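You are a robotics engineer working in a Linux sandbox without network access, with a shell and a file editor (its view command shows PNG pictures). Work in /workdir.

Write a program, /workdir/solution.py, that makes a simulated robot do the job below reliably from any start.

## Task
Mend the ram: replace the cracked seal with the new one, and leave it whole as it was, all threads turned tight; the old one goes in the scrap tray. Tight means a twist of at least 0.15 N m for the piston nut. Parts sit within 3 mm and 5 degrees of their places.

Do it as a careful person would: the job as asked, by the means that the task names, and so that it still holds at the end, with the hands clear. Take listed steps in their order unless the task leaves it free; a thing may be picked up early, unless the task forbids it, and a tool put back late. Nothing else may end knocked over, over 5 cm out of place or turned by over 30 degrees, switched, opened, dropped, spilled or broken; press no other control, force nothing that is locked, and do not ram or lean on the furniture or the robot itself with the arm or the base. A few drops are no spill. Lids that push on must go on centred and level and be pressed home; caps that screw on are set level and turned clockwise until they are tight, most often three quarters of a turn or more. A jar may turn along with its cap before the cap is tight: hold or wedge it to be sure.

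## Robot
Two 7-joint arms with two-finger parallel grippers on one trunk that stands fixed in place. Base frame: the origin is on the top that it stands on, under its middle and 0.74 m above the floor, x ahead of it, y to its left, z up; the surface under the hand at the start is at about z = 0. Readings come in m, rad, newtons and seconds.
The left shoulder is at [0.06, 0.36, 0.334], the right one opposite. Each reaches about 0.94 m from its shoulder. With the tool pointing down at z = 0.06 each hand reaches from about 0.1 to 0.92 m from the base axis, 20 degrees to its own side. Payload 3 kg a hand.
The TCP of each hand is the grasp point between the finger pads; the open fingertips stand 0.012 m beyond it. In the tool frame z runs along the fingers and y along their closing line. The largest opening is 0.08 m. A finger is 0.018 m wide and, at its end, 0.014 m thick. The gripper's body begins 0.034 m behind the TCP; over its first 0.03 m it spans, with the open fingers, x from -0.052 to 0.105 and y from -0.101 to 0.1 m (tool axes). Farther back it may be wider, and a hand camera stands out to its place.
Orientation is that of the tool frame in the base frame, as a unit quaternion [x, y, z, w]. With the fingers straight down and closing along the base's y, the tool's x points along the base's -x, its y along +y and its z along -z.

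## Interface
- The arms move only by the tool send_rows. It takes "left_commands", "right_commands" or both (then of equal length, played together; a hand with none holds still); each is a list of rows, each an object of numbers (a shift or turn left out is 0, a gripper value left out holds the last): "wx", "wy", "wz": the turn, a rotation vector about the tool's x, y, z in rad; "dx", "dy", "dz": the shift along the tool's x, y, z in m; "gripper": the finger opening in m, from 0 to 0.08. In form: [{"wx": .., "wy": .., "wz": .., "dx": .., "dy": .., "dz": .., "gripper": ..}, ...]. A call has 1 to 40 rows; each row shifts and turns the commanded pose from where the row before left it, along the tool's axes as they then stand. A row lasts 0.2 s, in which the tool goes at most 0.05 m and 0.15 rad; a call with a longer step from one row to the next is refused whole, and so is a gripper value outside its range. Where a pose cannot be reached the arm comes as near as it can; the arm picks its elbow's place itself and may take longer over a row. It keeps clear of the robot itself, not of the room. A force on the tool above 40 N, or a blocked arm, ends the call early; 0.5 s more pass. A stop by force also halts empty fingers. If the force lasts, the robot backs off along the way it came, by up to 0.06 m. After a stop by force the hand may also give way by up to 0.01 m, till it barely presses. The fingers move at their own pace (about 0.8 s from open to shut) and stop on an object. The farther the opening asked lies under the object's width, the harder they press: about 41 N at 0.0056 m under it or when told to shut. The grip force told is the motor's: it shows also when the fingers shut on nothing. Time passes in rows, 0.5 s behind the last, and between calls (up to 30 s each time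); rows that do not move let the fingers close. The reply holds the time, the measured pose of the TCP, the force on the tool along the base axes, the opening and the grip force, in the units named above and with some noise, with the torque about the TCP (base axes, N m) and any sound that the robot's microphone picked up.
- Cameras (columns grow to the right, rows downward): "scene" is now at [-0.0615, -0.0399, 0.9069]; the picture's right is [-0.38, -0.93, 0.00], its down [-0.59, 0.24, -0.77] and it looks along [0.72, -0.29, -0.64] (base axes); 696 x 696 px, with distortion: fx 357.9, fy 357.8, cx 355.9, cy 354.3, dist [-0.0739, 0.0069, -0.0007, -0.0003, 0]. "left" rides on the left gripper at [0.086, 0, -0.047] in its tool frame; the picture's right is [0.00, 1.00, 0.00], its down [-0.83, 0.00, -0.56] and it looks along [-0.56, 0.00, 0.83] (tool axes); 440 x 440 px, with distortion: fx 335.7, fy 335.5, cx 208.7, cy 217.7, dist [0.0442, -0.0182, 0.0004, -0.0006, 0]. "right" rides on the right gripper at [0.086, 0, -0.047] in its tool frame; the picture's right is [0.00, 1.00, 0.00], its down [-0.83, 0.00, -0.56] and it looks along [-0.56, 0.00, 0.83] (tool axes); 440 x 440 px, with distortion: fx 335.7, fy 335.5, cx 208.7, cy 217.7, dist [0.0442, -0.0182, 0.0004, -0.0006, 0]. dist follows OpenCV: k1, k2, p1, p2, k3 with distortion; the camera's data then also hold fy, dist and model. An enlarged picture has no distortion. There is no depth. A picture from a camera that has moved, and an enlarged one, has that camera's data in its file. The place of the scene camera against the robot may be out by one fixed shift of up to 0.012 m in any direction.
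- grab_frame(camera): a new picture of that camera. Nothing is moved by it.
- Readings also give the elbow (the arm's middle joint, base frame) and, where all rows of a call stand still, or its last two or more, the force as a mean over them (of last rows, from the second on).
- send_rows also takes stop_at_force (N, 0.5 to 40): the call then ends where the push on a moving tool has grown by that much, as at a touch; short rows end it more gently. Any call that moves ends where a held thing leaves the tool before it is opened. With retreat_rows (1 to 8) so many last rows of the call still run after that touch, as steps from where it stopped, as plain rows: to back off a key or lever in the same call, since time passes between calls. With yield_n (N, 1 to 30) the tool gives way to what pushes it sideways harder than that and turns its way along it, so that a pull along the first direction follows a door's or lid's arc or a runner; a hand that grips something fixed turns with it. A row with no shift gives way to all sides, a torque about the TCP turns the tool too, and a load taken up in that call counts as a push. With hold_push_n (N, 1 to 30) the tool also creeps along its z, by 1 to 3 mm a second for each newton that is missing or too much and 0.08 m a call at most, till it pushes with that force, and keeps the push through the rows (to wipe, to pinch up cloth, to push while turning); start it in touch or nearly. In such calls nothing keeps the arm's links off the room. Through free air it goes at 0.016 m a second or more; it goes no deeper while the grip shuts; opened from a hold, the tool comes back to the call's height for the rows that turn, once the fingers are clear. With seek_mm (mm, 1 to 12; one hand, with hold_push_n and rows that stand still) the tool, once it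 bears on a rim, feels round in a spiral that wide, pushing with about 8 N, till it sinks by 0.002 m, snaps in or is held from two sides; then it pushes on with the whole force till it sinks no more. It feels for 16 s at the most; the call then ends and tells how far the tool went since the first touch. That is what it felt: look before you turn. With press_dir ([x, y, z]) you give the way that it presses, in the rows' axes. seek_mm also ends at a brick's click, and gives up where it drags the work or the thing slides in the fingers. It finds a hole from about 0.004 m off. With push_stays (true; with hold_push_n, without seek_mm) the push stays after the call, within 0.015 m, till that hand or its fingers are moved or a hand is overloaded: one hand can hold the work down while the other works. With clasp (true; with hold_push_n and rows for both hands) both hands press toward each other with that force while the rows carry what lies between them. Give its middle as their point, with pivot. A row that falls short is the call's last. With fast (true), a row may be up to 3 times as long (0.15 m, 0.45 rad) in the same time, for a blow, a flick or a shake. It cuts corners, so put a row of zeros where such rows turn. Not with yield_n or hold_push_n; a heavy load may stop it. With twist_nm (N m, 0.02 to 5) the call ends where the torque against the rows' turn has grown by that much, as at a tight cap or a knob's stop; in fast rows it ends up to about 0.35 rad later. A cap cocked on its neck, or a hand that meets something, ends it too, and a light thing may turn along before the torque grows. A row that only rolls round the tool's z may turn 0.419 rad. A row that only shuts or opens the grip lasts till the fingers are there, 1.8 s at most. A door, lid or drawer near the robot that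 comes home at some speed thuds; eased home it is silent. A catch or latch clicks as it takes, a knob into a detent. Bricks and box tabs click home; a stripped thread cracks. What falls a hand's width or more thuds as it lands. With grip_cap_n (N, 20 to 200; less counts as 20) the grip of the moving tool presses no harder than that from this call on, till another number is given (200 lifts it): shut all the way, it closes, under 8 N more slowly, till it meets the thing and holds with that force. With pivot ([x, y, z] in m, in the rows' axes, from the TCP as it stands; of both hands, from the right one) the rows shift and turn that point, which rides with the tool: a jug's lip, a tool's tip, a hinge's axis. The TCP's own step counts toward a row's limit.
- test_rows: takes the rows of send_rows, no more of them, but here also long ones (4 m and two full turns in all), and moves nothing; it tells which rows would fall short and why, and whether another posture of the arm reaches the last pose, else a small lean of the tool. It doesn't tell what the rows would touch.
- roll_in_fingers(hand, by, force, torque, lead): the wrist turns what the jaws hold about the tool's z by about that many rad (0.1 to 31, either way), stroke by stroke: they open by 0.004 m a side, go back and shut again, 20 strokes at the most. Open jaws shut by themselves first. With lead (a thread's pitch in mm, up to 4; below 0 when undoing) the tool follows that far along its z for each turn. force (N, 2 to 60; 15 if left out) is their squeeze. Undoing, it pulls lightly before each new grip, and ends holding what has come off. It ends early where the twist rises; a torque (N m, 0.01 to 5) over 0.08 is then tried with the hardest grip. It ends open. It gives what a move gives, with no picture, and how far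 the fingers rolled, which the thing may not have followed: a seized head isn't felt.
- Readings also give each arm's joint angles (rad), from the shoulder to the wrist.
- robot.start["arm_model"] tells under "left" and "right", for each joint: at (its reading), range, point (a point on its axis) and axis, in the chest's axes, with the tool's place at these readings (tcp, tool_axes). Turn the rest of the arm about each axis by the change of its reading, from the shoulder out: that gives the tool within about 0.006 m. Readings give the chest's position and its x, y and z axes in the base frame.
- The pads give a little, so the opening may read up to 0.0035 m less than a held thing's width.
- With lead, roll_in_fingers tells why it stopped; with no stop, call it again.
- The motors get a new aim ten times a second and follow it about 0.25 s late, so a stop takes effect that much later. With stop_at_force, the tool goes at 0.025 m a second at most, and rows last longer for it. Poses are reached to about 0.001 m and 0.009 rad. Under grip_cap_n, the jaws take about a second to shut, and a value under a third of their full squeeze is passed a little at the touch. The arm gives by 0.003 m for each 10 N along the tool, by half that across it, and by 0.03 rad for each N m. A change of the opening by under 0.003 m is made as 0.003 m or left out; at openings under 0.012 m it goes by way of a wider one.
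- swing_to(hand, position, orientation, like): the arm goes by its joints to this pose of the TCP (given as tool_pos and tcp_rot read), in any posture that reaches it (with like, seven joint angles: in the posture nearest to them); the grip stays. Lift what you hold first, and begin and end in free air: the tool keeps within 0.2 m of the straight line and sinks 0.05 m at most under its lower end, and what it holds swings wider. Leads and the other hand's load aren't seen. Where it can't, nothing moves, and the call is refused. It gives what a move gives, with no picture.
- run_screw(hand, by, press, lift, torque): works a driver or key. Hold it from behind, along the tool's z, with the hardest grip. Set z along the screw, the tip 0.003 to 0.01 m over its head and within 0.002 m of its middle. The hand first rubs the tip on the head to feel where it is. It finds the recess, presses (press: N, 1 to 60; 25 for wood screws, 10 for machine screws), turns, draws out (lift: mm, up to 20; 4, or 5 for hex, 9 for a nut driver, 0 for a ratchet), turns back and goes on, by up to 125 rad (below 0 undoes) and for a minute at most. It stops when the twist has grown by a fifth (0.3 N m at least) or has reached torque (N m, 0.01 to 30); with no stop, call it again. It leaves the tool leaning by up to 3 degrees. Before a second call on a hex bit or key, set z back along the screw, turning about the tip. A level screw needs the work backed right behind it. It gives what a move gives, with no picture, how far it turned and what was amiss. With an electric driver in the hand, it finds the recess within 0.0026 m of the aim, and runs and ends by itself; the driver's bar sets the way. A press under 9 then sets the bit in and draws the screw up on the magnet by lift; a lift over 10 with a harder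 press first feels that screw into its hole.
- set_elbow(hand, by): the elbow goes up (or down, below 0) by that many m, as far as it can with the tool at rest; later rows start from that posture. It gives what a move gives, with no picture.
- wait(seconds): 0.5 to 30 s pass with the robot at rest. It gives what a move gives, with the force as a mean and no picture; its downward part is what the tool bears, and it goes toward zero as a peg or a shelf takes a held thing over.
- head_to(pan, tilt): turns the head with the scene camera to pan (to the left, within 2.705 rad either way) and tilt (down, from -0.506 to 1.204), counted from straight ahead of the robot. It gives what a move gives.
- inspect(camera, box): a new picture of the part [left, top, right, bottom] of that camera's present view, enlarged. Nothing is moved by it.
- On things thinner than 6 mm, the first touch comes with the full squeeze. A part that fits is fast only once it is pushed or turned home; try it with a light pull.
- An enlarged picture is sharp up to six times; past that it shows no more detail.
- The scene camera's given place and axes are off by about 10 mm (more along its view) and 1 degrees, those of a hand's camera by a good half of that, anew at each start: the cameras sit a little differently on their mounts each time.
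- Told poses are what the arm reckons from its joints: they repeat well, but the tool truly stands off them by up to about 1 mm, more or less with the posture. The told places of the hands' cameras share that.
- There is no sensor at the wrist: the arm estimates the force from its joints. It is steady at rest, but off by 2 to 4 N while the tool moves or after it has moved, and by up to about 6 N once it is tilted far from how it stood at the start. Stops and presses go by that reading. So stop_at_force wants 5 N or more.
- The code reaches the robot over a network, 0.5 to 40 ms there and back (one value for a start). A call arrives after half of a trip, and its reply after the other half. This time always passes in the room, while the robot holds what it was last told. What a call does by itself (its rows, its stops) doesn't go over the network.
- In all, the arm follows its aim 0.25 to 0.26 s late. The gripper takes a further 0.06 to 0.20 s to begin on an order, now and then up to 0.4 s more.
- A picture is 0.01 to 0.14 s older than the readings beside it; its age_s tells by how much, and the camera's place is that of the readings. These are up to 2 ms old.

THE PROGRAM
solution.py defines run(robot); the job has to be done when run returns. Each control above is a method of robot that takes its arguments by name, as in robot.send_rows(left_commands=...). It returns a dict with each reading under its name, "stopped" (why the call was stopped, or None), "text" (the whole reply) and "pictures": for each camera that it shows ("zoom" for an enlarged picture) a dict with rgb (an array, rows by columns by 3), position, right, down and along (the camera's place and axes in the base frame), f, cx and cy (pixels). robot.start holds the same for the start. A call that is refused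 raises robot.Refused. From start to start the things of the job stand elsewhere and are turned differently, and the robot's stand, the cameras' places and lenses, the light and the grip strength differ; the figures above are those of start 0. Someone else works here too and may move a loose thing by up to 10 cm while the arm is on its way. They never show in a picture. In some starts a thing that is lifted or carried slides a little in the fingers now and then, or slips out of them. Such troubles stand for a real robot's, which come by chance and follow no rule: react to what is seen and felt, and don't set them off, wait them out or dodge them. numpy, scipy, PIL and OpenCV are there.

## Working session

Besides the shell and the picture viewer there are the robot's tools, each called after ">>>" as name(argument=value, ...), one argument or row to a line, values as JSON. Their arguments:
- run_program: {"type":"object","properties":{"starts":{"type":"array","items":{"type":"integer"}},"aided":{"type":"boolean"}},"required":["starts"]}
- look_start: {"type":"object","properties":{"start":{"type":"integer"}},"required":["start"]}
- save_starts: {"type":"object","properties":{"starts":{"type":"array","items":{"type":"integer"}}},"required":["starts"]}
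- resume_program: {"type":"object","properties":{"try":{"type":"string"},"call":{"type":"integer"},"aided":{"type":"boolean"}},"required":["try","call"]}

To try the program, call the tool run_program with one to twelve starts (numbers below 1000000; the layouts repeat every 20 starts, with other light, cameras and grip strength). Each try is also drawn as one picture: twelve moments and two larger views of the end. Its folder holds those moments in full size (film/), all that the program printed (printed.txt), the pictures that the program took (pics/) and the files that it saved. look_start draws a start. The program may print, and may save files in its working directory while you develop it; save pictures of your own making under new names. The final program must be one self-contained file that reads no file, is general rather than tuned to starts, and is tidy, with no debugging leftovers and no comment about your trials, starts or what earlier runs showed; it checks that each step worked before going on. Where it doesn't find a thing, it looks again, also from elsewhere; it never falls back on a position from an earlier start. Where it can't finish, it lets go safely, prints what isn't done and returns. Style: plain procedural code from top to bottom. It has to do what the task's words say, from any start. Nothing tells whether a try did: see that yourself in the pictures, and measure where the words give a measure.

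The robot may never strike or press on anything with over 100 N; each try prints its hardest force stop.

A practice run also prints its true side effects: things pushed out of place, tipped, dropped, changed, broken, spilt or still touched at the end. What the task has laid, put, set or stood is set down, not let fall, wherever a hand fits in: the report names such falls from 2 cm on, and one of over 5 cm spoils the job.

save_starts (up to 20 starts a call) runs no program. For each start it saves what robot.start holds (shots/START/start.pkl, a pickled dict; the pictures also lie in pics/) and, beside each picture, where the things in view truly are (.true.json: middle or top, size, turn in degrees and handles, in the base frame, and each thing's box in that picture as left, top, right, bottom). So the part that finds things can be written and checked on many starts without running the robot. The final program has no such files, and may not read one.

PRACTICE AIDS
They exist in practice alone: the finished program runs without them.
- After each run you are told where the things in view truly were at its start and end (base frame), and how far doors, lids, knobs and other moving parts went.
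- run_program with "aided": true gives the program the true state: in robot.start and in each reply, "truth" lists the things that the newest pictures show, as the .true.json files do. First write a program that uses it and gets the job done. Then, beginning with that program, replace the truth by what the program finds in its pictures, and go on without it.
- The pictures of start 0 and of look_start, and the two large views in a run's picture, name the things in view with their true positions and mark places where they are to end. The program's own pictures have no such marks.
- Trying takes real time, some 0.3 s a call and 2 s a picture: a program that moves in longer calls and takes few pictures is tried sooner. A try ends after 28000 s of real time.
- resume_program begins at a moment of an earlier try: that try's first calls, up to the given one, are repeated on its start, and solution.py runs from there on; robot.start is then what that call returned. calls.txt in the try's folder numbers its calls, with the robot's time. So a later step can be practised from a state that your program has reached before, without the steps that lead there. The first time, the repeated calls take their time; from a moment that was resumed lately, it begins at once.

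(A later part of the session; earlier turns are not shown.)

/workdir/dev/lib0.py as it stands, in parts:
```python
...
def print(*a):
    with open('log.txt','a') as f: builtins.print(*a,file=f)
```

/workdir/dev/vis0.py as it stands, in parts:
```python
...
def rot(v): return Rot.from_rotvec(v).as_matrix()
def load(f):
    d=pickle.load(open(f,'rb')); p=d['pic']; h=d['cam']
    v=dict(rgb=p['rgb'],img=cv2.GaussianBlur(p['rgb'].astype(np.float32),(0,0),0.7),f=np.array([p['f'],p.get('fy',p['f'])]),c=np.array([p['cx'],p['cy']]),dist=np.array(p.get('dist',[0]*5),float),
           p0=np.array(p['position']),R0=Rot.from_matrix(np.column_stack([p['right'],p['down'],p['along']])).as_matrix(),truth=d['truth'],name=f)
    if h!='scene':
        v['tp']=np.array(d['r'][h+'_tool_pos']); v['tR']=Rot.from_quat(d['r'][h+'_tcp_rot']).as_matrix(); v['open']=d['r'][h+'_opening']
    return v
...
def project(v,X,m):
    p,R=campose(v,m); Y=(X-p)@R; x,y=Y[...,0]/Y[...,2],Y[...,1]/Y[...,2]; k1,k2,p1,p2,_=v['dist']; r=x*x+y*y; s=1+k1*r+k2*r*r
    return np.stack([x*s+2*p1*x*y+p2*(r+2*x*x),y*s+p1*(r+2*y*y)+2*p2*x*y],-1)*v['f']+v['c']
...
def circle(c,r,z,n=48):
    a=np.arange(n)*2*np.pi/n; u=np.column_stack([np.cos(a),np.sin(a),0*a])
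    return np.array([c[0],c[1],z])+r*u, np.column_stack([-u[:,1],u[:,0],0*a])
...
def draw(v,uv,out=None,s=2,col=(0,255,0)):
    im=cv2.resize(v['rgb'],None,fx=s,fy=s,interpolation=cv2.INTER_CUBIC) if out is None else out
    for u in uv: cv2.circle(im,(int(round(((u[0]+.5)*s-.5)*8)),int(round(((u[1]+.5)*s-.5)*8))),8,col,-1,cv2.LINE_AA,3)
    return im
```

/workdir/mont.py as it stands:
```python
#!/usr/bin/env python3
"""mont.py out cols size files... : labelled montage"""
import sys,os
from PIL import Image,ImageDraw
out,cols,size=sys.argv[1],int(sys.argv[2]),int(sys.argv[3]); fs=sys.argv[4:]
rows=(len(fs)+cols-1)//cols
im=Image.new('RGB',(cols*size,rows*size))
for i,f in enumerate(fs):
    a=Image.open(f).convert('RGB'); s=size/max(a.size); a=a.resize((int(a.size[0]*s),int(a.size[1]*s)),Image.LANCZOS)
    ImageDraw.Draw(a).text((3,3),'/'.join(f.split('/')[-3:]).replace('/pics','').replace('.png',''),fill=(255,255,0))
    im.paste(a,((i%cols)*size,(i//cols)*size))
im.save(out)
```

```bash
cd /workdir/dev; cat > /tmp/t.py <<'E'
import sys; sys.path.insert(0,'.')
from vis0 import *
import json
m=np.array([.8,.8,-3.5,-9,-1,3])*1e-3
ims=[]
for f in sorted(glob.glob('../runs/011_start0/s*_mast.pkl')):
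    v=load(f); P=np.vstack([circle((0,0),0.045,z,24)[0] for z in (0,0.05)]+[circle((0,0),0.06,0.11,24)[0]]+[circle((0,0),0.015,z,12)[0] for z in (0.2,0.3,0.4)])
    P=P[(P-v['p0'])@v['R0'][:,2]>0.05]
    ims.append(draw(v,project(v,P,m),s=1))
top=np.hstack(ims); ims=[]
for i in (0,13,11,2):
    st=pickle.load(open(f'../shots/{i}/start.pkl','rb')); p=st['pictures']['scene']; pickle.dump(dict(pic=p,cam='scene',truth=[]),open('/tmp/a.pkl','wb')); v=load('/tmp/a.pkl')
    t=[t for t in json.load(open(f'../shots/{i}/pics/000_scene.true.json'))['things'] if t['name']=='leaflet'][0]
    R=rot([0,0,np.radians(t['yaw'])]); c=np.array(t['centre'])*[1,1,0]
    Q=np.array([[-.21,-.0965,0],[.21,-.0965,0],[.21,.0965,.265],[-.21,.0965,.265],[.21,.04,.265],[-.21,.04,.265],[.21,.0965,0],[-.21,.0965,0]])@R.T+c
    uv=project(v,Q,np.zeros(6)); im=draw(v,uv,s=2); u=np.int32(uv.mean(0)*2); u=np.clip(u,220,1392-220); ims.append(im[u[1]-220:u[1]+220,u[0]-220:u[0]+220])
cv2.imwrite('../v/a.png',np.vstack([top,np.hstack(ims)])[:,:,::-1])
E
python /tmp/t.py; cd ..; python mont.py v/b.png 4 440 runs/003_start18/pics/00[1-7]*.png runs/003_start18/pics/01*.png
```

```text
(no output)
```

View /workdir/v/a.png

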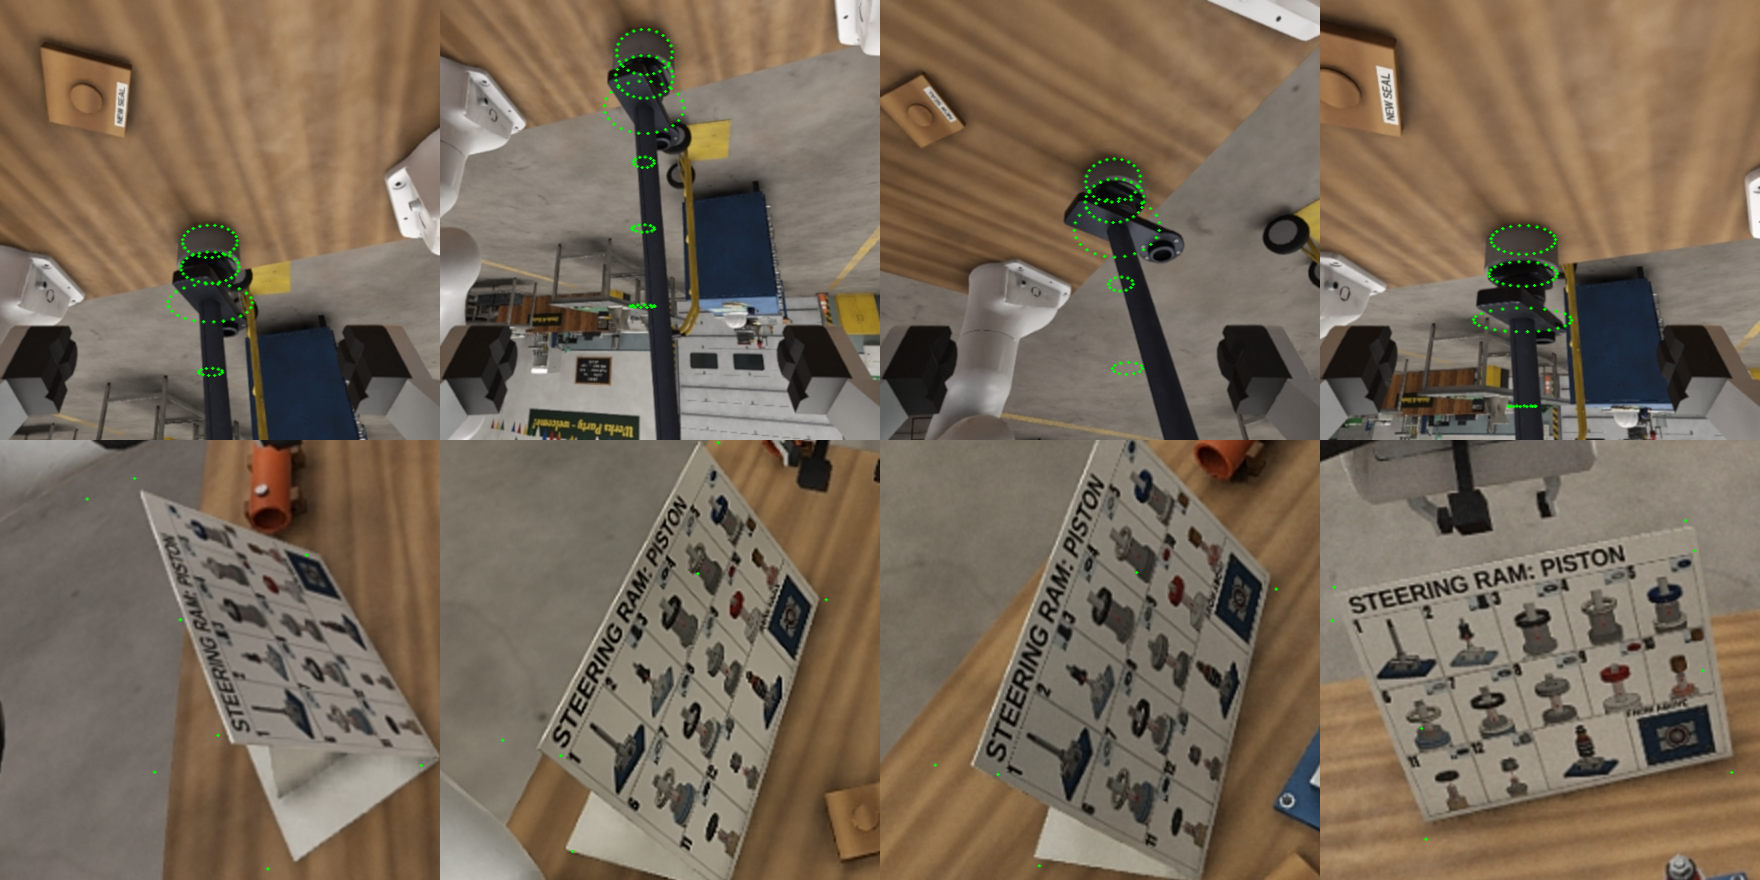

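View /workdir/v/b.png

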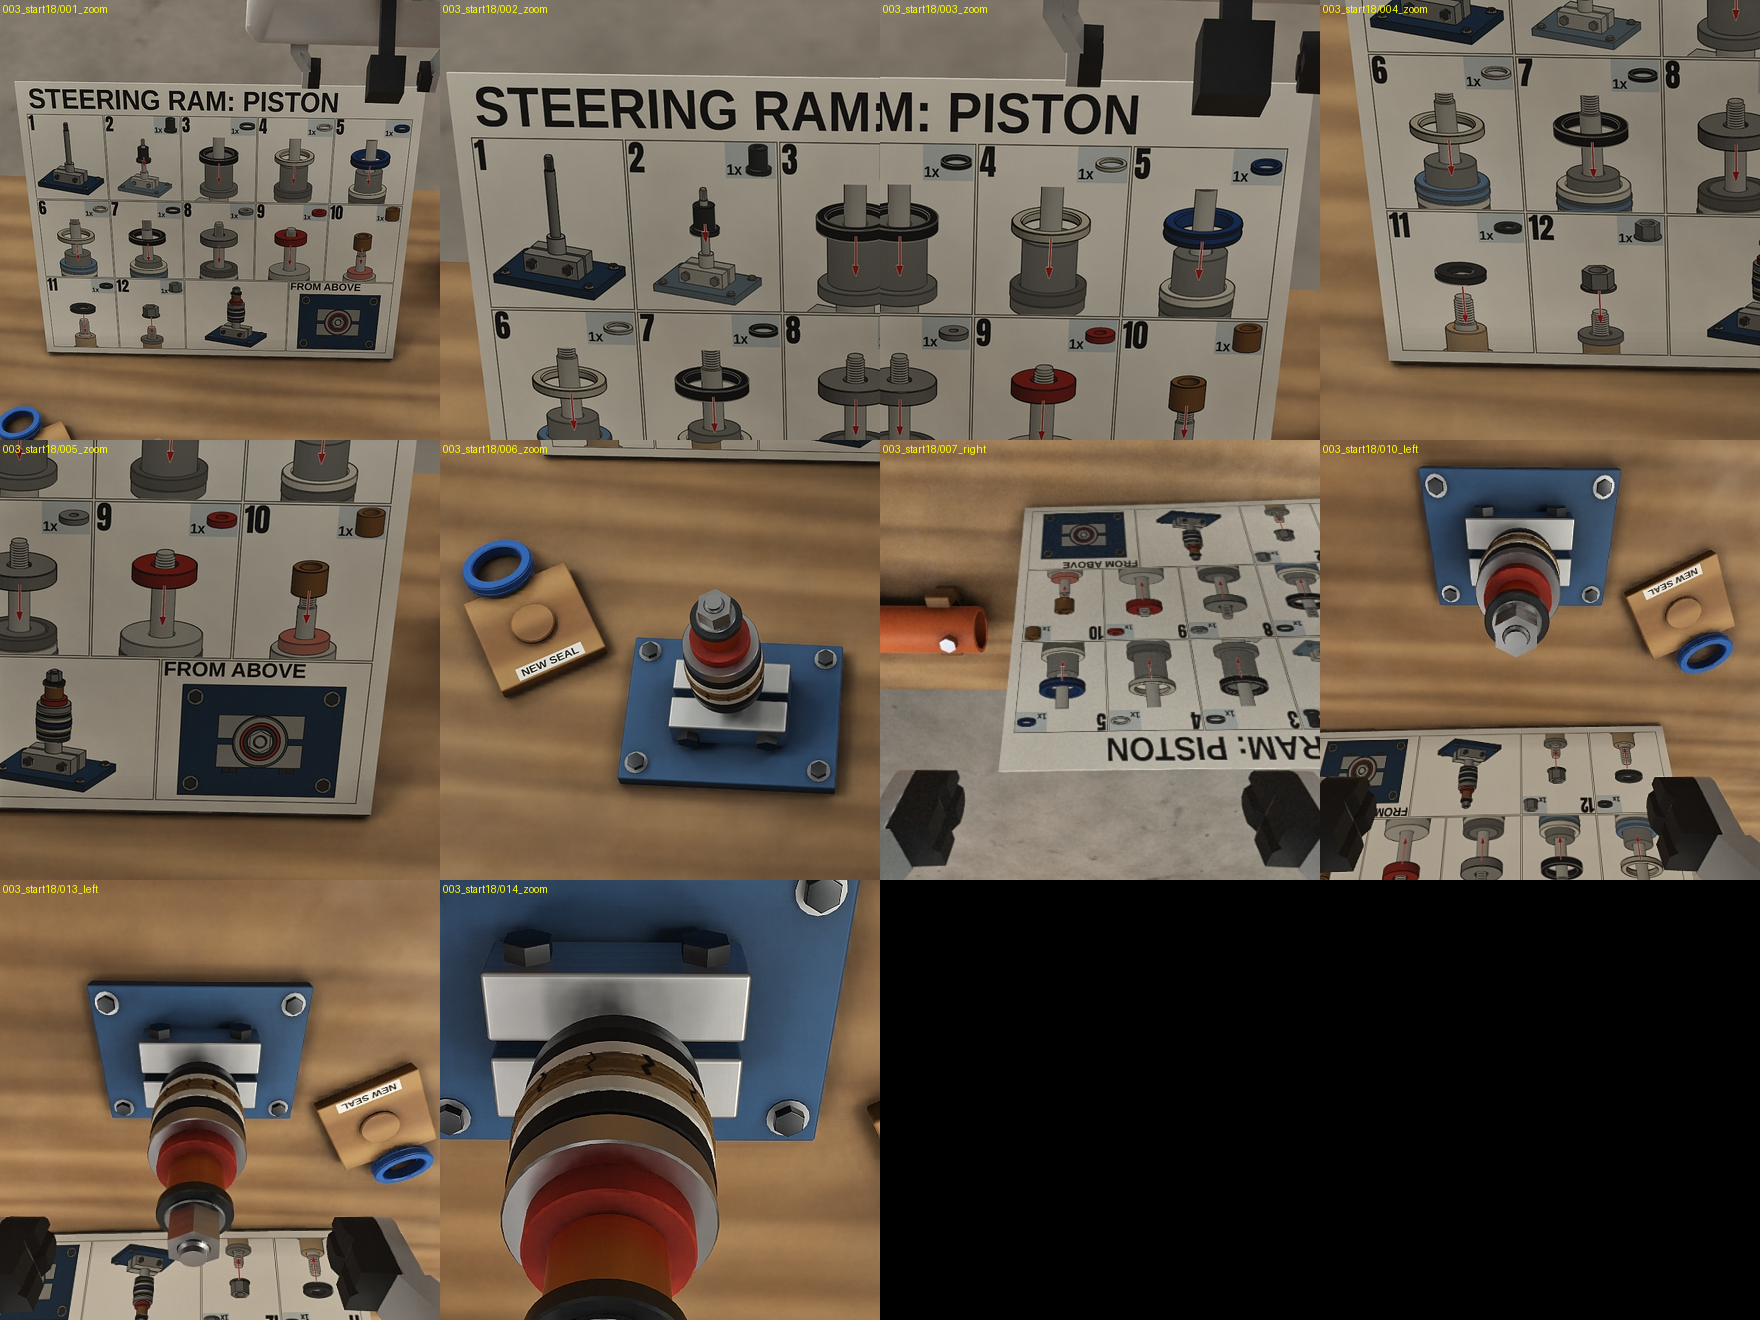

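```bash
mkdir -p /workdir/dev/src; cd /workdir/dev/src; cat > 10_head.py <<'E'
"""Mend the ram: strip the piston, swap its cracked seal for the new one and build it up again.

The scene camera gives the lie of the bench, the hand cameras (calibrated on the ram) the exact
places. Every move is checked against a model of the arms and of what stands on the bench.
Lengths are in metres, angles in radians; a pose is a pair (position, axes as columns).
"""
import itertools

import cv2
import numpy as np
from scipy.spatial.transform import Rotation

UP = np.array([0.0, 0.0, 1.0])
LEVEL = np.eye(3)
OTHER = {'right': 'left', 'left': 'right'}

# The parts: height of the underside when in place, own height, outer and bore radius, how far
# above the underside the fingers end, and the colour.
PARTS = {
    'piston nut': dict(seat=0.1505, height=0.014, outer=0.0125, bore=0.0062, bite=0.003, colour='steel'),
    'thick washer': dict(seat=0.1455, height=0.005, outer=0.016, bore=0.0076, bite=0.0008, colour='dark'),
    'cushion sleeve': dict(seat=0.1255, height=0.020, outer=0.013, bore=0.0076, bite=0.004, colour='brown'),
    'buffer ring': dict(seat=0.1165, height=0.009, outer=0.019, bore=0.0076, bite=0.002, colour='red'),
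    'piston plate': dict(seat=0.1065, height=0.010, outer=0.0245, bore=0.0076, bite=0.002, colour='steel'),
    'guide ring': dict(seat=0.098, height=0.008, outer=0.025, bore=0.0188, bite=0.002, colour='dark'),
    'backing ring': dict(seat=0.092, height=0.006, outer=0.0253, bore=0.0188, bite=0.0017, colour='white'),
    'cracked seal': dict(seat=0.082, height=0.010, outer=0.0255, bore=0.0188, bite=0.0025, colour='brown'),
    'new seal': dict(seat=0.082, height=0.010, outer=0.0255, bore=0.0188, bite=0.002, colour='blue'),
}
NUT, OLD_SEAL, NEW_SEAL = 'piston nut', 'cracked seal', 'new seal'
RINGS = ['thick washer', 'cushion sleeve', 'buffer ring', 'piston plate', 'guide ring', 'backing ring']
ROD_TOP, HUB_TOP, HUB_RADIUS = 0.1685, 0.1065, 0.018
NUT_FLATS, PITCH = 0.019, 0.00175

# Leaning this far, the palm passes the rod and the hand still stays off the bench.
LEAN = np.radians(48)
REST = np.array([0.0, -0.6, -1.2, 2.0, -0.5, 1.5, 0.3])

# The hand without its fingers as boxes in tool axes, and the right arm, stretched upright, as
# balls (link, x, y, z from the shoulder, radius). The left arm is its mirror image.
HAND_BOXES = [((-0.02, -0.102, -0.06), (0.02, 0.102, -0.034)), ((-0.03, -0.102, -0.1), (0.03, 0.102, -0.06)),
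              ((-0.052, -0.016, -0.08), (-0.03, 0.016, -0.0455)), ((0.07, -0.014, -0.078), (0.108, 0.014, -0.04)),
              ((0.03, -0.006, -0.1), (0.07, 0.006, -0.06)), ((-0.042, -0.042, -0.155), (0.042, 0.042, -0.1)),
              ((-0.022, -0.09, -0.135), (0.022, 0.09, -0.1))]
ARM_BALLS = np.array([
    (0, -0.02, 0, -0.27, 0.1), (0, 0, 0, -0.19, 0.07), (1, 0, 0, -0.11, 0.065), (1, 0, -0.07, 0, 0.06),
    (2, 0, 0.07, 0, 0.06), (2, 0, 0, 0.12, 0.065), (3, 0, 0, 0.22, 0.06), (3, 0.08, 0.055, 0.316, 0.058),
    (4, 0.08, -0.055, 0.316, 0.058), (4, 0, 0, 0.41, 0.06), (5, 0, 0.01, 0.48, 0.06), (5, 0, 0.07, 0.55, 0.04),
    (5, 0, 0.085, 0.62, 0.04), (5, 0, 0.075, 0.7, 0.055), (6, 0, 0, 0.7, 0.055), (6, -0.088, 0, 0.665, 0.05),
    (6, -0.088, 0, 0.72, 0.05), (7, -0.088, 0, 0.78, 0.048), (7, -0.088, 0, 0.845, 0.045),
    (7, -0.088, 0.07, 0.835, 0.045), (7, -0.088, -0.07, 0.835, 0.045), (7, 0.002, 0, 0.848, 0.025),
    (7, -0.088, 0.04, 0.9, 0.022), (7, -0.088, -0.04, 0.9, 0.022)])
BALL_LINK = ARM_BALLS[:, 0].astype(int)
BALL_RADIUS = ARM_BALLS[:, 4]
ROOMY = 0.03

STATE = {}     # the robot, its last readings, and how the job stands
ARMS = {}      # for each hand: the arm's model, the camera's correction, where it sees the ram
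FIXED = {}     # poses of the ram, the leaflet, the tray, the block and the tube
LYING = {}     # poses of the loose parts on the bench


class Unfinished(Exception):
    """The job cannot be carried on."""


# ---------------------------------------------------------------- geometry

def turned(vector):
    return Rotation.from_rotvec(vector).as_matrix()


def turn_of(matrix):
    return Rotation.from_matrix(matrix).as_rotvec()


def unit(vector):
    return vector / np.maximum(np.linalg.norm(vector, axis=-1, keepdims=True), 1e-12)


def wrapped(angle, period=2 * np.pi):
    return (angle + period / 2) % period - period / 2


def heading(angle):
    return np.stack([np.cos(angle), np.sin(angle), 0 * angle], -1)


def bearing(vector):
    return np.arctan2(vector[..., 1], vector[..., 0])


def circle_of(count):
    return np.arange(count) * 2 * np.pi / count


def pointing(azimuth, lean):
    """Tool axes with the fingers leaning from straight down toward an azimuth, camera in front."""
    ahead = heading(azimuth)
    x = ahead * np.cos(lean) + UP * np.sin(lean)
    z = ahead * np.sin(lean) - UP * np.cos(lean)
    return np.stack([x, np.cross(z, x), z], -1)


def facing(axis):
    """Axes whose z is the given one, turned as little as can be from level."""
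    across = np.cross(UP, axis)
    size = np.linalg.norm(across, axis=-1, keepdims=True)
    return turned(unit(across + [1e-9, 0, 0]) * np.arctan2(size, axis[..., 2:]))


def tilt_of(axes):
    return float(np.arccos(min(1.0, abs(axes[2, 2]))))


def solid(pose, low, high, margin, radius=0.0, wall=None):
    """A box in a pose's axes; a radius rounds it outward in x and y, a wall makes it hollow."""
    low, high = np.array(low, float), np.array(high, float)
    return dict(middle=pose[0] + pose[1] @ (low + high) / 2, axes=pose[1], half=(high - low) / 2,
                margin=margin, radius=radius, wall=wall)


def round_solid(pose, low, high, radius, margin, wall=None):
    return solid(pose, (0, 0, low), (0, 0, high), margin, radius, wall)


def distance(points, thing):
    """Signed distance of points from a solid."""
    x, y, z = np.moveaxis(np.abs((points - thing['middle']) @ thing['axes']) - thing['half'], -1, 0)
    flat = np.hypot(np.maximum(x, 0), np.maximum(y, 0)) + np.minimum(np.maximum(x, y), 0) - thing['radius']
    if thing['wall']:
        flat = np.maximum(flat, -flat - thing['wall'])
    return np.hypot(np.maximum(flat, 0), np.maximum(z, 0)) + np.minimum(np.maximum(flat, z), 0)


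def room_for(points, radii, solids):
    """For each set of balls, the least room to the solids beyond their margins."""
    room = np.full(len(points), ROOMY)
    if not len(points):
        return room
    middle = points.mean(1)
    reach = (np.linalg.norm(points - middle[:, None], axis=2) + radii).max()
    for thing in solids:
        near = distance(middle, thing) < reach + ROOMY + thing['margin']
        if near.any():
            room[near] = np.minimum(room[near], (distance(points[near], thing) - radii).min(1) - thing['margin'])
    return room


def skin_of(boxes, spacing=0.014):
    """Points on the faces of boxes."""
    points = []
    for low, high in boxes:
        counts = np.ceil(np.subtract(high, low) / spacing).astype(int)
        grid = np.array(list(itertools.product(*[range(count + 1) for count in counts]))) / counts
        points.append(low + grid[((grid == 0) | (grid == 1)).any(1)] * np.subtract(high, low))
    return np.vstack(points)


def finger_boxes(opening):
    boxes = []
    for side, (width, thickness, back, front) in itertools.product(
            (1, -1), ((0.009, 0.014, -0.009, 0.012), (0.01, 0.02, -0.02, -0.009), (0.0105, 0.027, -0.036, -0.02))):
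        near, far = sorted((side * opening / 2, side * (opening / 2 + thickness)))
        boxes.append(((-width, near, back), (width, far, front)))
    return boxes


HAND_SKIN = skin_of(HAND_BOXES)


# ---------------------------------------------------------------- what stands on the bench

def part_solid(name, pose, margin=0.002):
    part = PARTS[name]
    return round_solid(pose, -part['height'] / 2, part['height'] / 2, part['outer'], margin, part['outer'] - part['bore'])


def seated(name, ram):
    return ram[0] + UP * (PARTS[name]['seat'] + PARTS[name]['height'] / 2), ram[1]


def stack_solids(ram):
    """The rod with all that is on it."""
    return ([round_solid(ram, 0.03, ROD_TOP, 0.006, 0.005), round_solid(ram, 0.06, 0.082, 0.0255, 0.004),
             round_solid(ram, 0.06, HUB_TOP, HUB_RADIUS, 0.004)]
            + [part_solid(name, seated(name, ram), 0.004) for name in STATE['on rod']])


def bench_solids(without=()):
    """All that a hand has to keep clear of, but for the things named."""
    origin = (np.zeros(3), LEVEL)
    solids = [round_solid(origin, 0, 0.12, 0.055, 0.012), round_solid((np.array([-0.025, 0, 0]), LEVEL), 0, 1, 0.04, 0.015)]
    shapes = {
        'ram': lambda pose: [solid(pose, (-0.075, -0.055, 0), (0.075, 0.055, 0.013), 0.002),
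                             solid(pose, (-0.04, -0.033, 0), (0.04, 0.033, 0.039), 0.003)]
                            + [round_solid((pose[0] + pose[1] @ (x, y, 0), LEVEL), 0, 0.021, 0.007, 0.001)
                               for x in (-0.063, 0.063) for y in (-0.043, 0.043)]
                            + ([] if 'stack' in without else stack_solids(pose)),
        'leaflet': lambda pose: [solid((pose[0], pose[1] @ turned((-SHEET_LEAN, 0, 0))), (-0.21, 0, 0), (0.21, 0.09, SHEET_HEIGHT), 0.012),
                                 solid(pose, (-0.21, 0, 0), (0.21, 0.195, 0.002), 0.005)],
        'tray': lambda pose: [solid(pose, (-0.07, -0.055, 0), (0.07, 0.055, 0.032), 0.004, wall=0.003)],
        'block': lambda pose: [solid(pose, (-0.04, -0.04, 0), (0.04, 0.04, 0.016), 0.0015), round_solid(pose, 0, 0.022, 0.014, 0.0015)],
        'tube': lambda pose: [solid(pose, (-0.125, -0.04, 0), (0.125, 0.04, 0.09), 0.015)],
    }
    for name, pose in FIXED.items():
        solids += shapes[name](pose)
    return solids + [part_solid(name, pose) for name, pose in LYING.items() if name not in without]

E
sed -i 's/^NUT_FLATS, PITCH = .*/&\nSHEET_LEAN, SHEET_HEIGHT = np.radians(26), 0.295/' 10_head.py
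cat > 20_arm.py <<'E'

# ---------------------------------------------------------------- the arms

def load_arm(hand, start):
    model, chest = start['arm_model'][hand], np.array(start['chest position'])
    low, high = np.array(model['range']).T
    arm = ARMS[hand] = dict(
        at=np.array(model['at']), low=low, high=high, point=np.array(model['point']) + chest,
        axis=unit(np.array(model['axis'])), tcp=np.array(model['tcp']) + chest,
        tool=turned(turn_of(np.array(model['tool_axes']).T)), mount=np.zeros(6), ram=None, holds=None)
    arm['shoulder'] = arm['point'][0]
    turns, shifts = links(hand, np.zeros((1, 7)))
    upright = arm['shoulder'] + ARM_BALLS[:, 1:4] * (1, 1 if hand == 'right' else -1, 1)
    arm['balls'] = np.einsum('kji,kj->ki', turns[0, BALL_LINK], upright - shifts[0, BALL_LINK])


def links(hand, joints):
    """How each link is turned and shifted from where the arm's model has it."""
    arm = ARMS[hand]
    own = turned(((joints - arm['at'])[..., None] * arm['axis']).reshape(-1, 3)).reshape(-1, 7, 3, 3)
    slide = arm['point'] - np.einsum('nkij,kj->nki', own, arm['point'])
    turns, shifts = np.tile(LEVEL, (len(joints), 8, 1, 1)), np.zeros((len(joints), 8, 3))
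    for k in range(7):
        shifts[:, k + 1] = shifts[:, k] + (turns[:, k] @ slide[:, k, :, None])[..., 0]
        turns[:, k + 1] = turns[:, k] @ own[:, k]
    return turns, shifts


def tool_at(hand, joints):
    turns, shifts = links(hand, np.atleast_2d(joints))
    return turns[:, 7] @ ARMS[hand]['tcp'] + shifts[:, 7], turns[:, 7] @ ARMS[hand]['tool']


def balls_at(hand, joints):
    turns, shifts = links(hand, np.atleast_2d(joints))
    return np.einsum('nkij,kj->nki', turns[:, BALL_LINK], ARMS[hand]['balls']) + shifts[:, BALL_LINK]


def strain(hand, joints):
    """How awkward postures are (near the joints' ends, twisted, or with a straight wrist), and its slope."""
    arm = ARMS[hand]
    above, below = np.exp((arm['low'] - joints) / 0.15), np.exp((joints - arm['high']) / 0.15)
    cost, slope = 3 * (above + below).sum(1), 20 * (below - above)
    straight = np.exp(-(joints[:, 5] / 0.25) ** 2)
    slope[:, 2] += 0.6 * joints[:, 2]
    slope[:, 5] -= 32 * joints[:, 5] * straight
    return cost + 0.3 * joints[:, 2] ** 2 + straight, slope


def solve_joints(hand, places, axes, joints, steps, ease=0.15):
    """Joint angles for tool poses, from given ones on, and whether they get there."""
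    arm = ARMS[hand]
    joints = np.array(joints, float)
    for step in range(steps + 1):
        turns, shifts = links(hand, joints)
        tcp = turns[:, 7] @ arm['tcp'] + shifts[:, 7]
        miss = np.hstack([places - tcp, 0.3 * turn_of(axes @ (turns[:, 7] @ arm['tool']).transpose(0, 2, 1))])
        if step == steps:
            return joints, np.linalg.norm(miss, axis=1) < 0.002
        about = np.einsum('nkij,kj->nki', turns[:, :7], arm['axis'])
        through = np.einsum('nkij,kj->nki', turns[:, :7], arm['point']) + shifts[:, :7]
        effect = np.concatenate([np.cross(about, tcp[:, None] - through), 0.3 * about], 2)
        relief = -ease * np.clip(strain(hand, joints)[1], -1, 1) * (step < 0.7 * steps)
        rest = miss - np.einsum('nki,nk->ni', effect, relief)
        change = relief + (effect @ np.linalg.solve(effect.transpose(0, 2, 1) @ effect + 2e-4 * np.eye(6), rest[..., None]))[..., 0]
        joints += change * np.minimum(1, 0.5 / np.maximum(np.abs(change).max(1, keepdims=True), 1e-9))
        joints = np.clip(joints, arm['low'] + 0.03, arm['high'] - 0.03)


def first_guesses(hand, places, axes):
    """Three postures for each pose to start from, with the last joint already rolled about right."""
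    arm = ARMS[hand]
    swing = bearing(places - 0.2 * axes[:, :, 2] - arm['shoulder']) * arm['axis'][0, 2]
    guesses = []
    for twist, bend in ((0.0, 1.3), (2.0, 0.8), (-2.0, 0.8)):
        joints = np.column_stack([swing, np.tile((0.2, 0, 2.2, twist, bend, 0), (len(places), 1))])
        wanted = tool_at(hand, joints)[1].transpose(0, 2, 1) @ axes
        roll = np.arctan2(wanted[:, 1, 0] - wanted[:, 0, 1], wanted[:, 0, 0] + wanted[:, 1, 1]) * roll_sense(hand)
        middle = (arm['low'][6] + arm['high'][6]) / 2
        joints[:, 6] = middle + wrapped(roll - middle)
        guesses.append(joints)
    return guesses


def roll_sense(hand):
    return np.sign(ARMS[hand]['axis'][6] @ ARMS[hand]['tool'][:, 2])


def hand_room(places, axes, opening, solids, load=()):
    """Room round the hand and its load; none if it would go into the bench."""
    skin = np.vstack([HAND_SKIN, skin_of(finger_boxes(opening), 0.007), *load])
    rooms = []
    for first in range(0, len(places), 500):
        points = places[first:first + 500, None] + skin @ axes[first:first + 500].transpose(0, 2, 1)
        above = (points[:, :len(HAND_SKIN), 2].min(1) > 0.003) & (points[:, :, 2].min(1) > -0.002)
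        rooms.append(np.where(above, room_for(points, 0.0, solids), -1))
    return np.concatenate(rooms)


def gaps(balls, these, others, those):
    apart = np.linalg.norm(balls[:, these, None] - others[:, None, those], axis=3)
    return (apart - BALL_RADIUS[these, None] - BALL_RADIUS[those]).min((1, 2))


def arm_room(hand, joints, solids, other):
    """Room round the arm: to the bench and its things, to itself, and to the other arm's posture."""
    balls, others = balls_at(hand, joints), balls_at(OTHER[hand], other)
    arm = (BALL_LINK > 2) & (BALL_LINK < 7)
    return np.min([room_for(balls[:, arm], BALL_RADIUS[arm] + 0.008, solids),
                   (balls[:, arm, 2] - BALL_RADIUS[arm]).min(1) - 0.01,
                   gaps(balls, BALL_LINK >= 6, balls, BALL_LINK <= 3) - 0.012,
                   gaps(balls, BALL_LINK < 7, others, BALL_LINK >= 0) - 0.015,
                   gaps(balls, BALL_LINK == 7, others, BALL_LINK < 7) - 0.015], 0)


def tightness(room):
    return np.where(room > 0, 2 * (1 - np.minimum(room, ROOMY) / ROOMY) ** 2, np.inf)


def postures(hand, places, axes, opening, solids, like=None):
    """The easiest posture for each tool pose, and its cost (infinite where there is none)."""
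    cost = tightness(hand_room(places, axes, opening, solids))
    best, least = np.zeros((len(places), 7)), np.full(len(places), np.inf)
    free = np.flatnonzero(np.isfinite(cost) & (np.linalg.norm(places - ARMS[hand]['shoulder'], axis=1) < 0.97))
    if not len(free):
        return best, least
    guesses = first_guesses(hand, places[free], axes[free]) if like is None else [np.broadcast_to(like, best.shape)[free]]
    for guess in guesses:
        joints, there = solve_joints(hand, places[free], axes[free], guess, 40 if like is None else 20)
        total = np.where(there, cost[free] + strain(hand, joints)[0] + tightness(arm_room(hand, joints, solids, REST)), np.inf)
        better = total < least[free]
        best[free[better]], least[free[better]] = joints[better], total[better]
    return best, least

E
cd ..; cat > off.py <<'E'
"""offline helpers: load the sources, build a world from the truth"""
import glob,json,pickle,time,sys
for f in sorted(glob.glob('/workdir/dev/src/*.py')): exec(compile(open(f).read(),f,'exec'))
np.set_printoptions(precision=3,suppress=True,linewidth=220)
def world(i):
    st=pickle.load(open(f'/workdir/shots/{i}/start.pkl','rb'))
    for h in OTHER: load_arm(h,st)
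    d={}
    for c in ('scene','left','right'):
        for t in json.load(open(f'/workdir/shots/{i}/pics/000_{c}.true.json'))['things']: d[t['name']]=t
    FIXED.clear(); LYING.clear(); STATE['on rod']=[NUT]+RINGS+[OLD_SEAL]
    P=lambda t:(np.array(t.get('centre',t.get('top')))*[1,1,0],turned(UP*np.radians(t['yaw'])))
    FIXED['ram']=P(d['piston nut']); FIXED['tray']=P(d['ram scrap']); c,R=P(d['leaflet']); FIXED['leaflet']=(c-R@[0,0.0965,0],R)
    if 'seal block' in d: FIXED['block']=P(d['seal block'])
    LYING[NEW_SEAL]=(np.array(d['new seal']['centre']),LEVEL)
    return d
E
cat > /tmp/t.py <<'E'
exec(open('/workdir/dev/off.py').read())
az=circle_of(24)
def show(c): return ''.join('.' if not np.isfinite(x) else str(min(9,int(x*2))) for x in c)
for i in (0,15,1,3,10,2,4,17,7,11,16,18):
    world(i); ram=FIXED['ram'][0]; so=bench_solids(('stack',NEW_SEAL)); t=time.time()
    print(i,ram,np.degrees(bearing(FIXED['ram'][1][:,0])))
    for h in OTHER:
        s=''
        for lean,zs in ((48,(0.084,0.19)),(60,(0.084,0.18)),(70,(0.06,)),(85,(0.058,))):
            R=pointing(az,np.radians(lean)); q,c=postures(h,ram+UP*zs[0]-R@[-0.009,0,0.012],R,0.07,so)
            for z in zs[1:]: c=np.maximum(c,postures(h,ram+UP*z-R@[-0.009,0,0.012],R,0.07,so,q)[1])
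            s+=f' {lean}:'+show(c)
        R=pointing(az,0); s+=' nut:'+show(postures(h,np.tile(ram+UP*0.166,(24,1)),R,0.03,so)[1])
        print('  ',h[0],s)
print(time.time()-t)
E
python /tmp/t.py
```

```text
0 [ 0.55 -0.06  0.  ] 0.0
   r  48:003100000000000000000000 60:01.200000000000000000000 70:02.410000110.........410 85:35..32222..............3 nut:000025200000000000000000
   l  48:00000000....000000000110 60:0000001......00000000.30 70:001101........1102.....1 85:23..3...........4......4 nut:000000000000000000320000
15 [ 0.55 -0.06  0.  ] 0.0
   r  48:003100000000000000110000 60:01.2000000000000......00 70:02.410000110...........0 85:35..32222..............6 nut:000025200000000000000000
   l  48:00000000....0000001101.1 60:000000.......0002.....50 70:001101........13.......3 85:53..3................... nut:000000000000000000320000
1 [ 0.29 -0.2   0.  ] -89.99999999999999
   r  48:........21000000000013.. 60:.......410000000000012.. 70:.....5211102..3110001353 85:8....5.8.........565...4 nut:....9...................
   l  48:.......00000000000011000 60:..........000000000..000 70:...........2..31101..34. 85:.................569.... nut:000000000000000033000000
3 [ 0.29 -0.2   0.  ] -89.99999999999999
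   r  48:........21000000000013.. 60:.......41003..30000012.. 70:.....52111......10001353 85:8....8.6.........323...4 nut:....9...................
   l  48:.......00000000000011000 60:..........03..30000..000 70:................101..34. 85:.................338.... nut:000000000000000033000000
10 [ 0.29 -0.2   0.  ] -89.99999999999999
   r  48:........211...20000013.. 60:.......423......100012.. 70:.....522.........1001353 85:.....537..........55...4 nut:....9...................
   l  48:.......0000...2000011000 60:................100..000 70:.................11..34. 85:..................69.... nut:000000000000000033000000
2 [0.29 0.   0.  ] -89.99999999999999
   r  48:1013.1100000000000000000 60:.314.21000000000000003.2 70:..15.3111103.411100124.. 85:..7..............32..... nut:000001..5100000000000000
   l  48:10000000000000000011.310 60:.2.30000000000000012.413 70:...421001103.4111113.51. 85:.................435..7. nut:00000000000000015..10000
4 [ 0.276 -0.219  0.   ] -45.00000000000001
   r  48:........3100024300012... 60:........2100.....20013.. 70:......42101.......311455 85:.....6...3..........4... nut:........................
   l  48:.......100000232000.1003 60:..........00.....20.4003 70:..................4..33. 85:........................ nut:000000000000000152000000
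17 [ 0.276 -0.219  0.   ] -45.00000000000001
   r  48:........3100000000012... 60:........2100002...3013.. 70:......4210011.......1455 85:.....6...43.........6... nut:........................
   l  48:.......100000000000.1003 60:...........0002...3.4003 70:............1........33. 85:........................ nut:000000000000000152000000
7 [ 0.19 -0.15  0.  ] -89.99999999999999
   r  48:..........310000001..... 60:..........210000002..... 70:7......842111001101..... 85:..............2..34..... nut:........................
   l  48:........30000000001.2... 60:........10000000002.6... 70:........21000001113..... 85:..............2..449.... nut:333333333334.....5223333
11 [ 0.276 -0.148  0.   ] -45.00000000000001
   r  48:........310000012200013. 60:........200000.....2004. 70:4.....3210011.......1... 85:.....6....7............. nut:....54645...............
   l  48:0.....200000000122023000 60:1......0000000.......020 70:..........011........... 85:........................ nut:0000000000000001..100000
16 [ 0.276 -0.148  0.   ] -45.00000000000001
   r  48:........310000000000013. 60:........2000002...10004. 70:4.....3210011......30... 85:.....7...63............. nut:....54645...............
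   l  48:0.....200000000000022000 60:1......00000002...1..020 70:.........2011........... 85:........................ nut:0000000000000001..100000
18 [0.29 0.1  0.  ] -89.99999999999999
   r  48:0000.2000000000000010.30 60:0311.40000000000002....3 70:...2.510112...21101..... 85:......43................ nut:0000003..100000000000000
   l  48:421000000000000013..7.4. 60:451000000000000012...... 70:...21000112...211124..73 85:......33.........436...7 nut:222222222222222223532222
0.6385221481323242
```

```bash
cd /workdir/dev; python - <<'E'
s=open('src/10_head.py').read()
a=s.index('# The hand without its fingers'); b=s.index('ARM_BALLS = np')
s=s[:a]+"""# The right arm, stretched upright, as balls (link, x, y, z from the shoulder, radius).
# The left arm is its mirror image.
"""+s[b:]
a=s.index('def skin_of'); b=s.index('# ---------------------------------------------------------------- what stands')
s=s[:a]+'''def skin_of(boxes, spacing):
    """Points on the faces of boxes."""
    points = []
    for box in boxes:
        grid = np.array(list(itertools.product(*[np.linspace(-1, 1, int(2 * half / spacing) + 2) for half in box['half']])))
        points.append(box['middle'] + (grid[(np.abs(grid) == 1).any(1)] * box['half']) @ box['axes'].T)
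    return np.vstack(points)


def hand_boxes(pose):
    """The gripper's body with its camera, for a pose of the tool."""
    camera = (pose[0] + pose[1] @ (0.086, 0, -0.047), pose[1] @ turned((0, -0.594, 0)))
    boxes = [((-0.02, -0.102, -0.06), (0.02, 0.102, -0.034)), ((-0.03, -0.102, -0.1), (0.03, 0.102, -0.06)),
             ((-0.052, -0.016, -0.08), (-0.03, 0.016, -0.0455)), ((0.03, -0.006, -0.1), (0.085, 0.006, -0.066)),
             ((-0.042, -0.042, -0.155), (0.042, 0.042, -0.1)), ((-0.022, -0.09, -0.135), (0.022, 0.09, -0.1))]
    return [solid(pose, low, high, 0.0) for low, high in boxes] + [solid(camera, (-0.013, -0.013, -0.025), (0.013, 0.013, 0.001), 0.0)]


def finger_boxes(pose, opening):
    boxes = []
    for side, (width, thickness, back, front) in itertools.product(
            (1, -1), ((0.009, 0.014, -0.009, 0.012), (0.01, 0.02, -0.02, -0.009), (0.0105, 0.027, -0.036, -0.02))):
        near, far = sorted((side * opening / 2, side * (opening / 2 + thickness)))
        boxes.append(solid(pose, (-width, near, back), (width, far, front), 0.0))
    return boxes


HAND_SKIN = skin_of(hand_boxes(ORIGIN), 0.013)


'''+s[b:]
s=s.replace("LEVEL = np.eye(3)\n","LEVEL = np.eye(3)\nORIGIN = (np.zeros(3), LEVEL)\n").replace("    origin = (np.zeros(3), LEVEL)\n","").replace("round_solid(origin,","round_solid(ORIGIN,")
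open('src/10_head.py','w').write(s)
s=open('src/20_arm.py').read()
s=s.replace("skin_of(finger_boxes(opening), 0.007)","skin_of(finger_boxes(ORIGIN, opening), 0.007)")
open('src/20_arm.py','w').write(s)
E
cat > /tmp/t.py <<'E'
exec(open('/workdir/dev/off.py').read())
print(len(HAND_SKIN))
def P(az,lean,z,s):
    R=pointing(np.radians(az),np.radians(lean)); return UP*z+s*heading(np.radians(az))-R@[-0.009,0,0.012],R
sk=lambda p,w:np.vstack([skin_of(hand_boxes(p),0.005),skin_of(finger_boxes(p,w),0.004)])
stack=[round_solid(ORIGIN,0,ROD_TOP,0.007,0),round_solid(ORIGIN,0.06,0.122,0.0255,0)]
for lh,zh,s in ((65,0.053,-0.003),(70,0.055,-0.002),(70,0.05,0),(75,0.055,0),(80,0.057,0.002),(90,0.055,0.004)):
    H=P(0,lh,zh,s); so=hand_boxes(H)+finger_boxes(H,0.05)
    print('holder',lh,zh,'stack room',room_for(skin_of(hand_boxes(H),0.004)[None],0,stack)*1000, 'low',sk(H,0.08)[:,2].min())
    for lp in (48,55,60,65,70):
        print('   ',lp,[int(round(1000*min(room_for(sk(P(180-d,lp,z,0),w)[None],0,so)[0] for z,w in ((0.0845,0.065),(0.1,0.05),(0.11,0.05))))) for d in range(0,121,10)])
E
python /tmp/t.py
```

```text
1150
holder 65 0.053 stack room [1.063] low 0.03832931520751428
    48 [2, 0, 0, -1, -4, -7, -13, -19, -19, -19, -19, -23, -26]
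    55 [7, 6, 4, 1, -2, -6, -13, -20, -19, -20, -20, -24, -27]
    60 [12, 8, 4, 1, -2, -5, -13, -19, -20, -20, -20, -23, -27]
    65 [12, 8, 4, 1, -2, -6, -12, -20, -19, -20, -20, -24, -27]
    70 [12, 8, 4, 1, -2, -6, -13, -20, -20, -20, -20, -23, -27]
holder 70 0.055 stack room [7.498] low 0.0342593755474319
    48 [3, 3, 3, 1, -1, -5, -10, -17, -18, -17, -18, -20, -27]
    55 [10, 8, 4, 1, -1, -4, -9, -19, -20, -20, -19, -20, -26]
    60 [10, 8, 4, 1, -1, -3, -10, -19, -20, -20, -20, -20, -27]
    65 [10, 8, 4, 1, -1, -4, -10, -19, -20, -20, -20, -20, -27]
    70 [10, 8, 4, 1, -1, -5, -13, -19, -20, -20, -20, -20, -27]
holder 70 0.05 stack room [4.986] low 0.0292593755474319
    48 [8, 7, 7, 3, -1, -4, -8, -13, -14, -13, -16, -21, -27]
    55 [14, 11, 8, 4, 0, -4, -10, -18, -17, -17, -17, -21, -27]
    60 [14, 11, 8, 5, 1, -4, -10, -20, -18, -18, -19, -21, -27]
    65 [14, 11, 8, 5, 1, -3, -10, -20, -19, -20, -20, -21, -27]
    70 [14, 11, 8, 5, 2, -5, -9, -20, -19, -20, -20, -22, -27]
holder 75 0.055 stack room [11.481] low 0.028347284562965012
    48 [10, 9, 5, 3, 0, -3, -6, -10, -12, -11, -11, -17, -22]
    55 [10, 9, 5, 3, 1, -2, -6, -15, -15, -16, -15, -18, -25]
    60 [10, 9, 5, 3, 1, -2, -7, -17, -19, -18, -19, -19, -25]
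    65 [10, 9, 5, 3, 1, -3, -7, -17, -19, -18, -20, -20, -25]
    70 [10, 9, 5, 3, 1, -4, -9, -17, -20, -19, -20, -20, -26]
holder 80 0.057 stack room [12.818] low 0.024638036836323568
    48 [9, 8, 5, 4, 2, -1, -4, -5, -7, -7, -8, -13, -13]
    55 [9, 8, 5, 4, 2, 0, -3, -9, -11, -11, -11, -15, -21]
    60 [9, 8, 5, 4, 2, 0, -4, -13, -14, -14, -14, -15, -23]
    65 [9, 8, 5, 4, 2, -1, -4, -15, -17, -18, -18, -17, -24]
    70 [9, 8, 5, 4, 2, -4, -7, -15, -19, -19, -19, -20, -24]
holder 90 0.055 stack room [16.548] low 0.012000000000000012
    48 [12, 12, 11, 11, 10, 6, 2, 1, 1, 1, -9, -12, -11]
    55 [11, 11, 11, 10, 10, 6, 2, 0, 0, 0, -4, -12, -12]
    60 [12, 12, 11, 11, 10, 6, 2, 1, 1, 1, -2, -10, -10]
    65 [12, 12, 11, 11, 10, 6, 2, 0, 0, 0, -2, -7, -11]
    70 [12, 12, 11, 11, 10, 6, 2, -4, -5, -5, -5, -9, -17]
```

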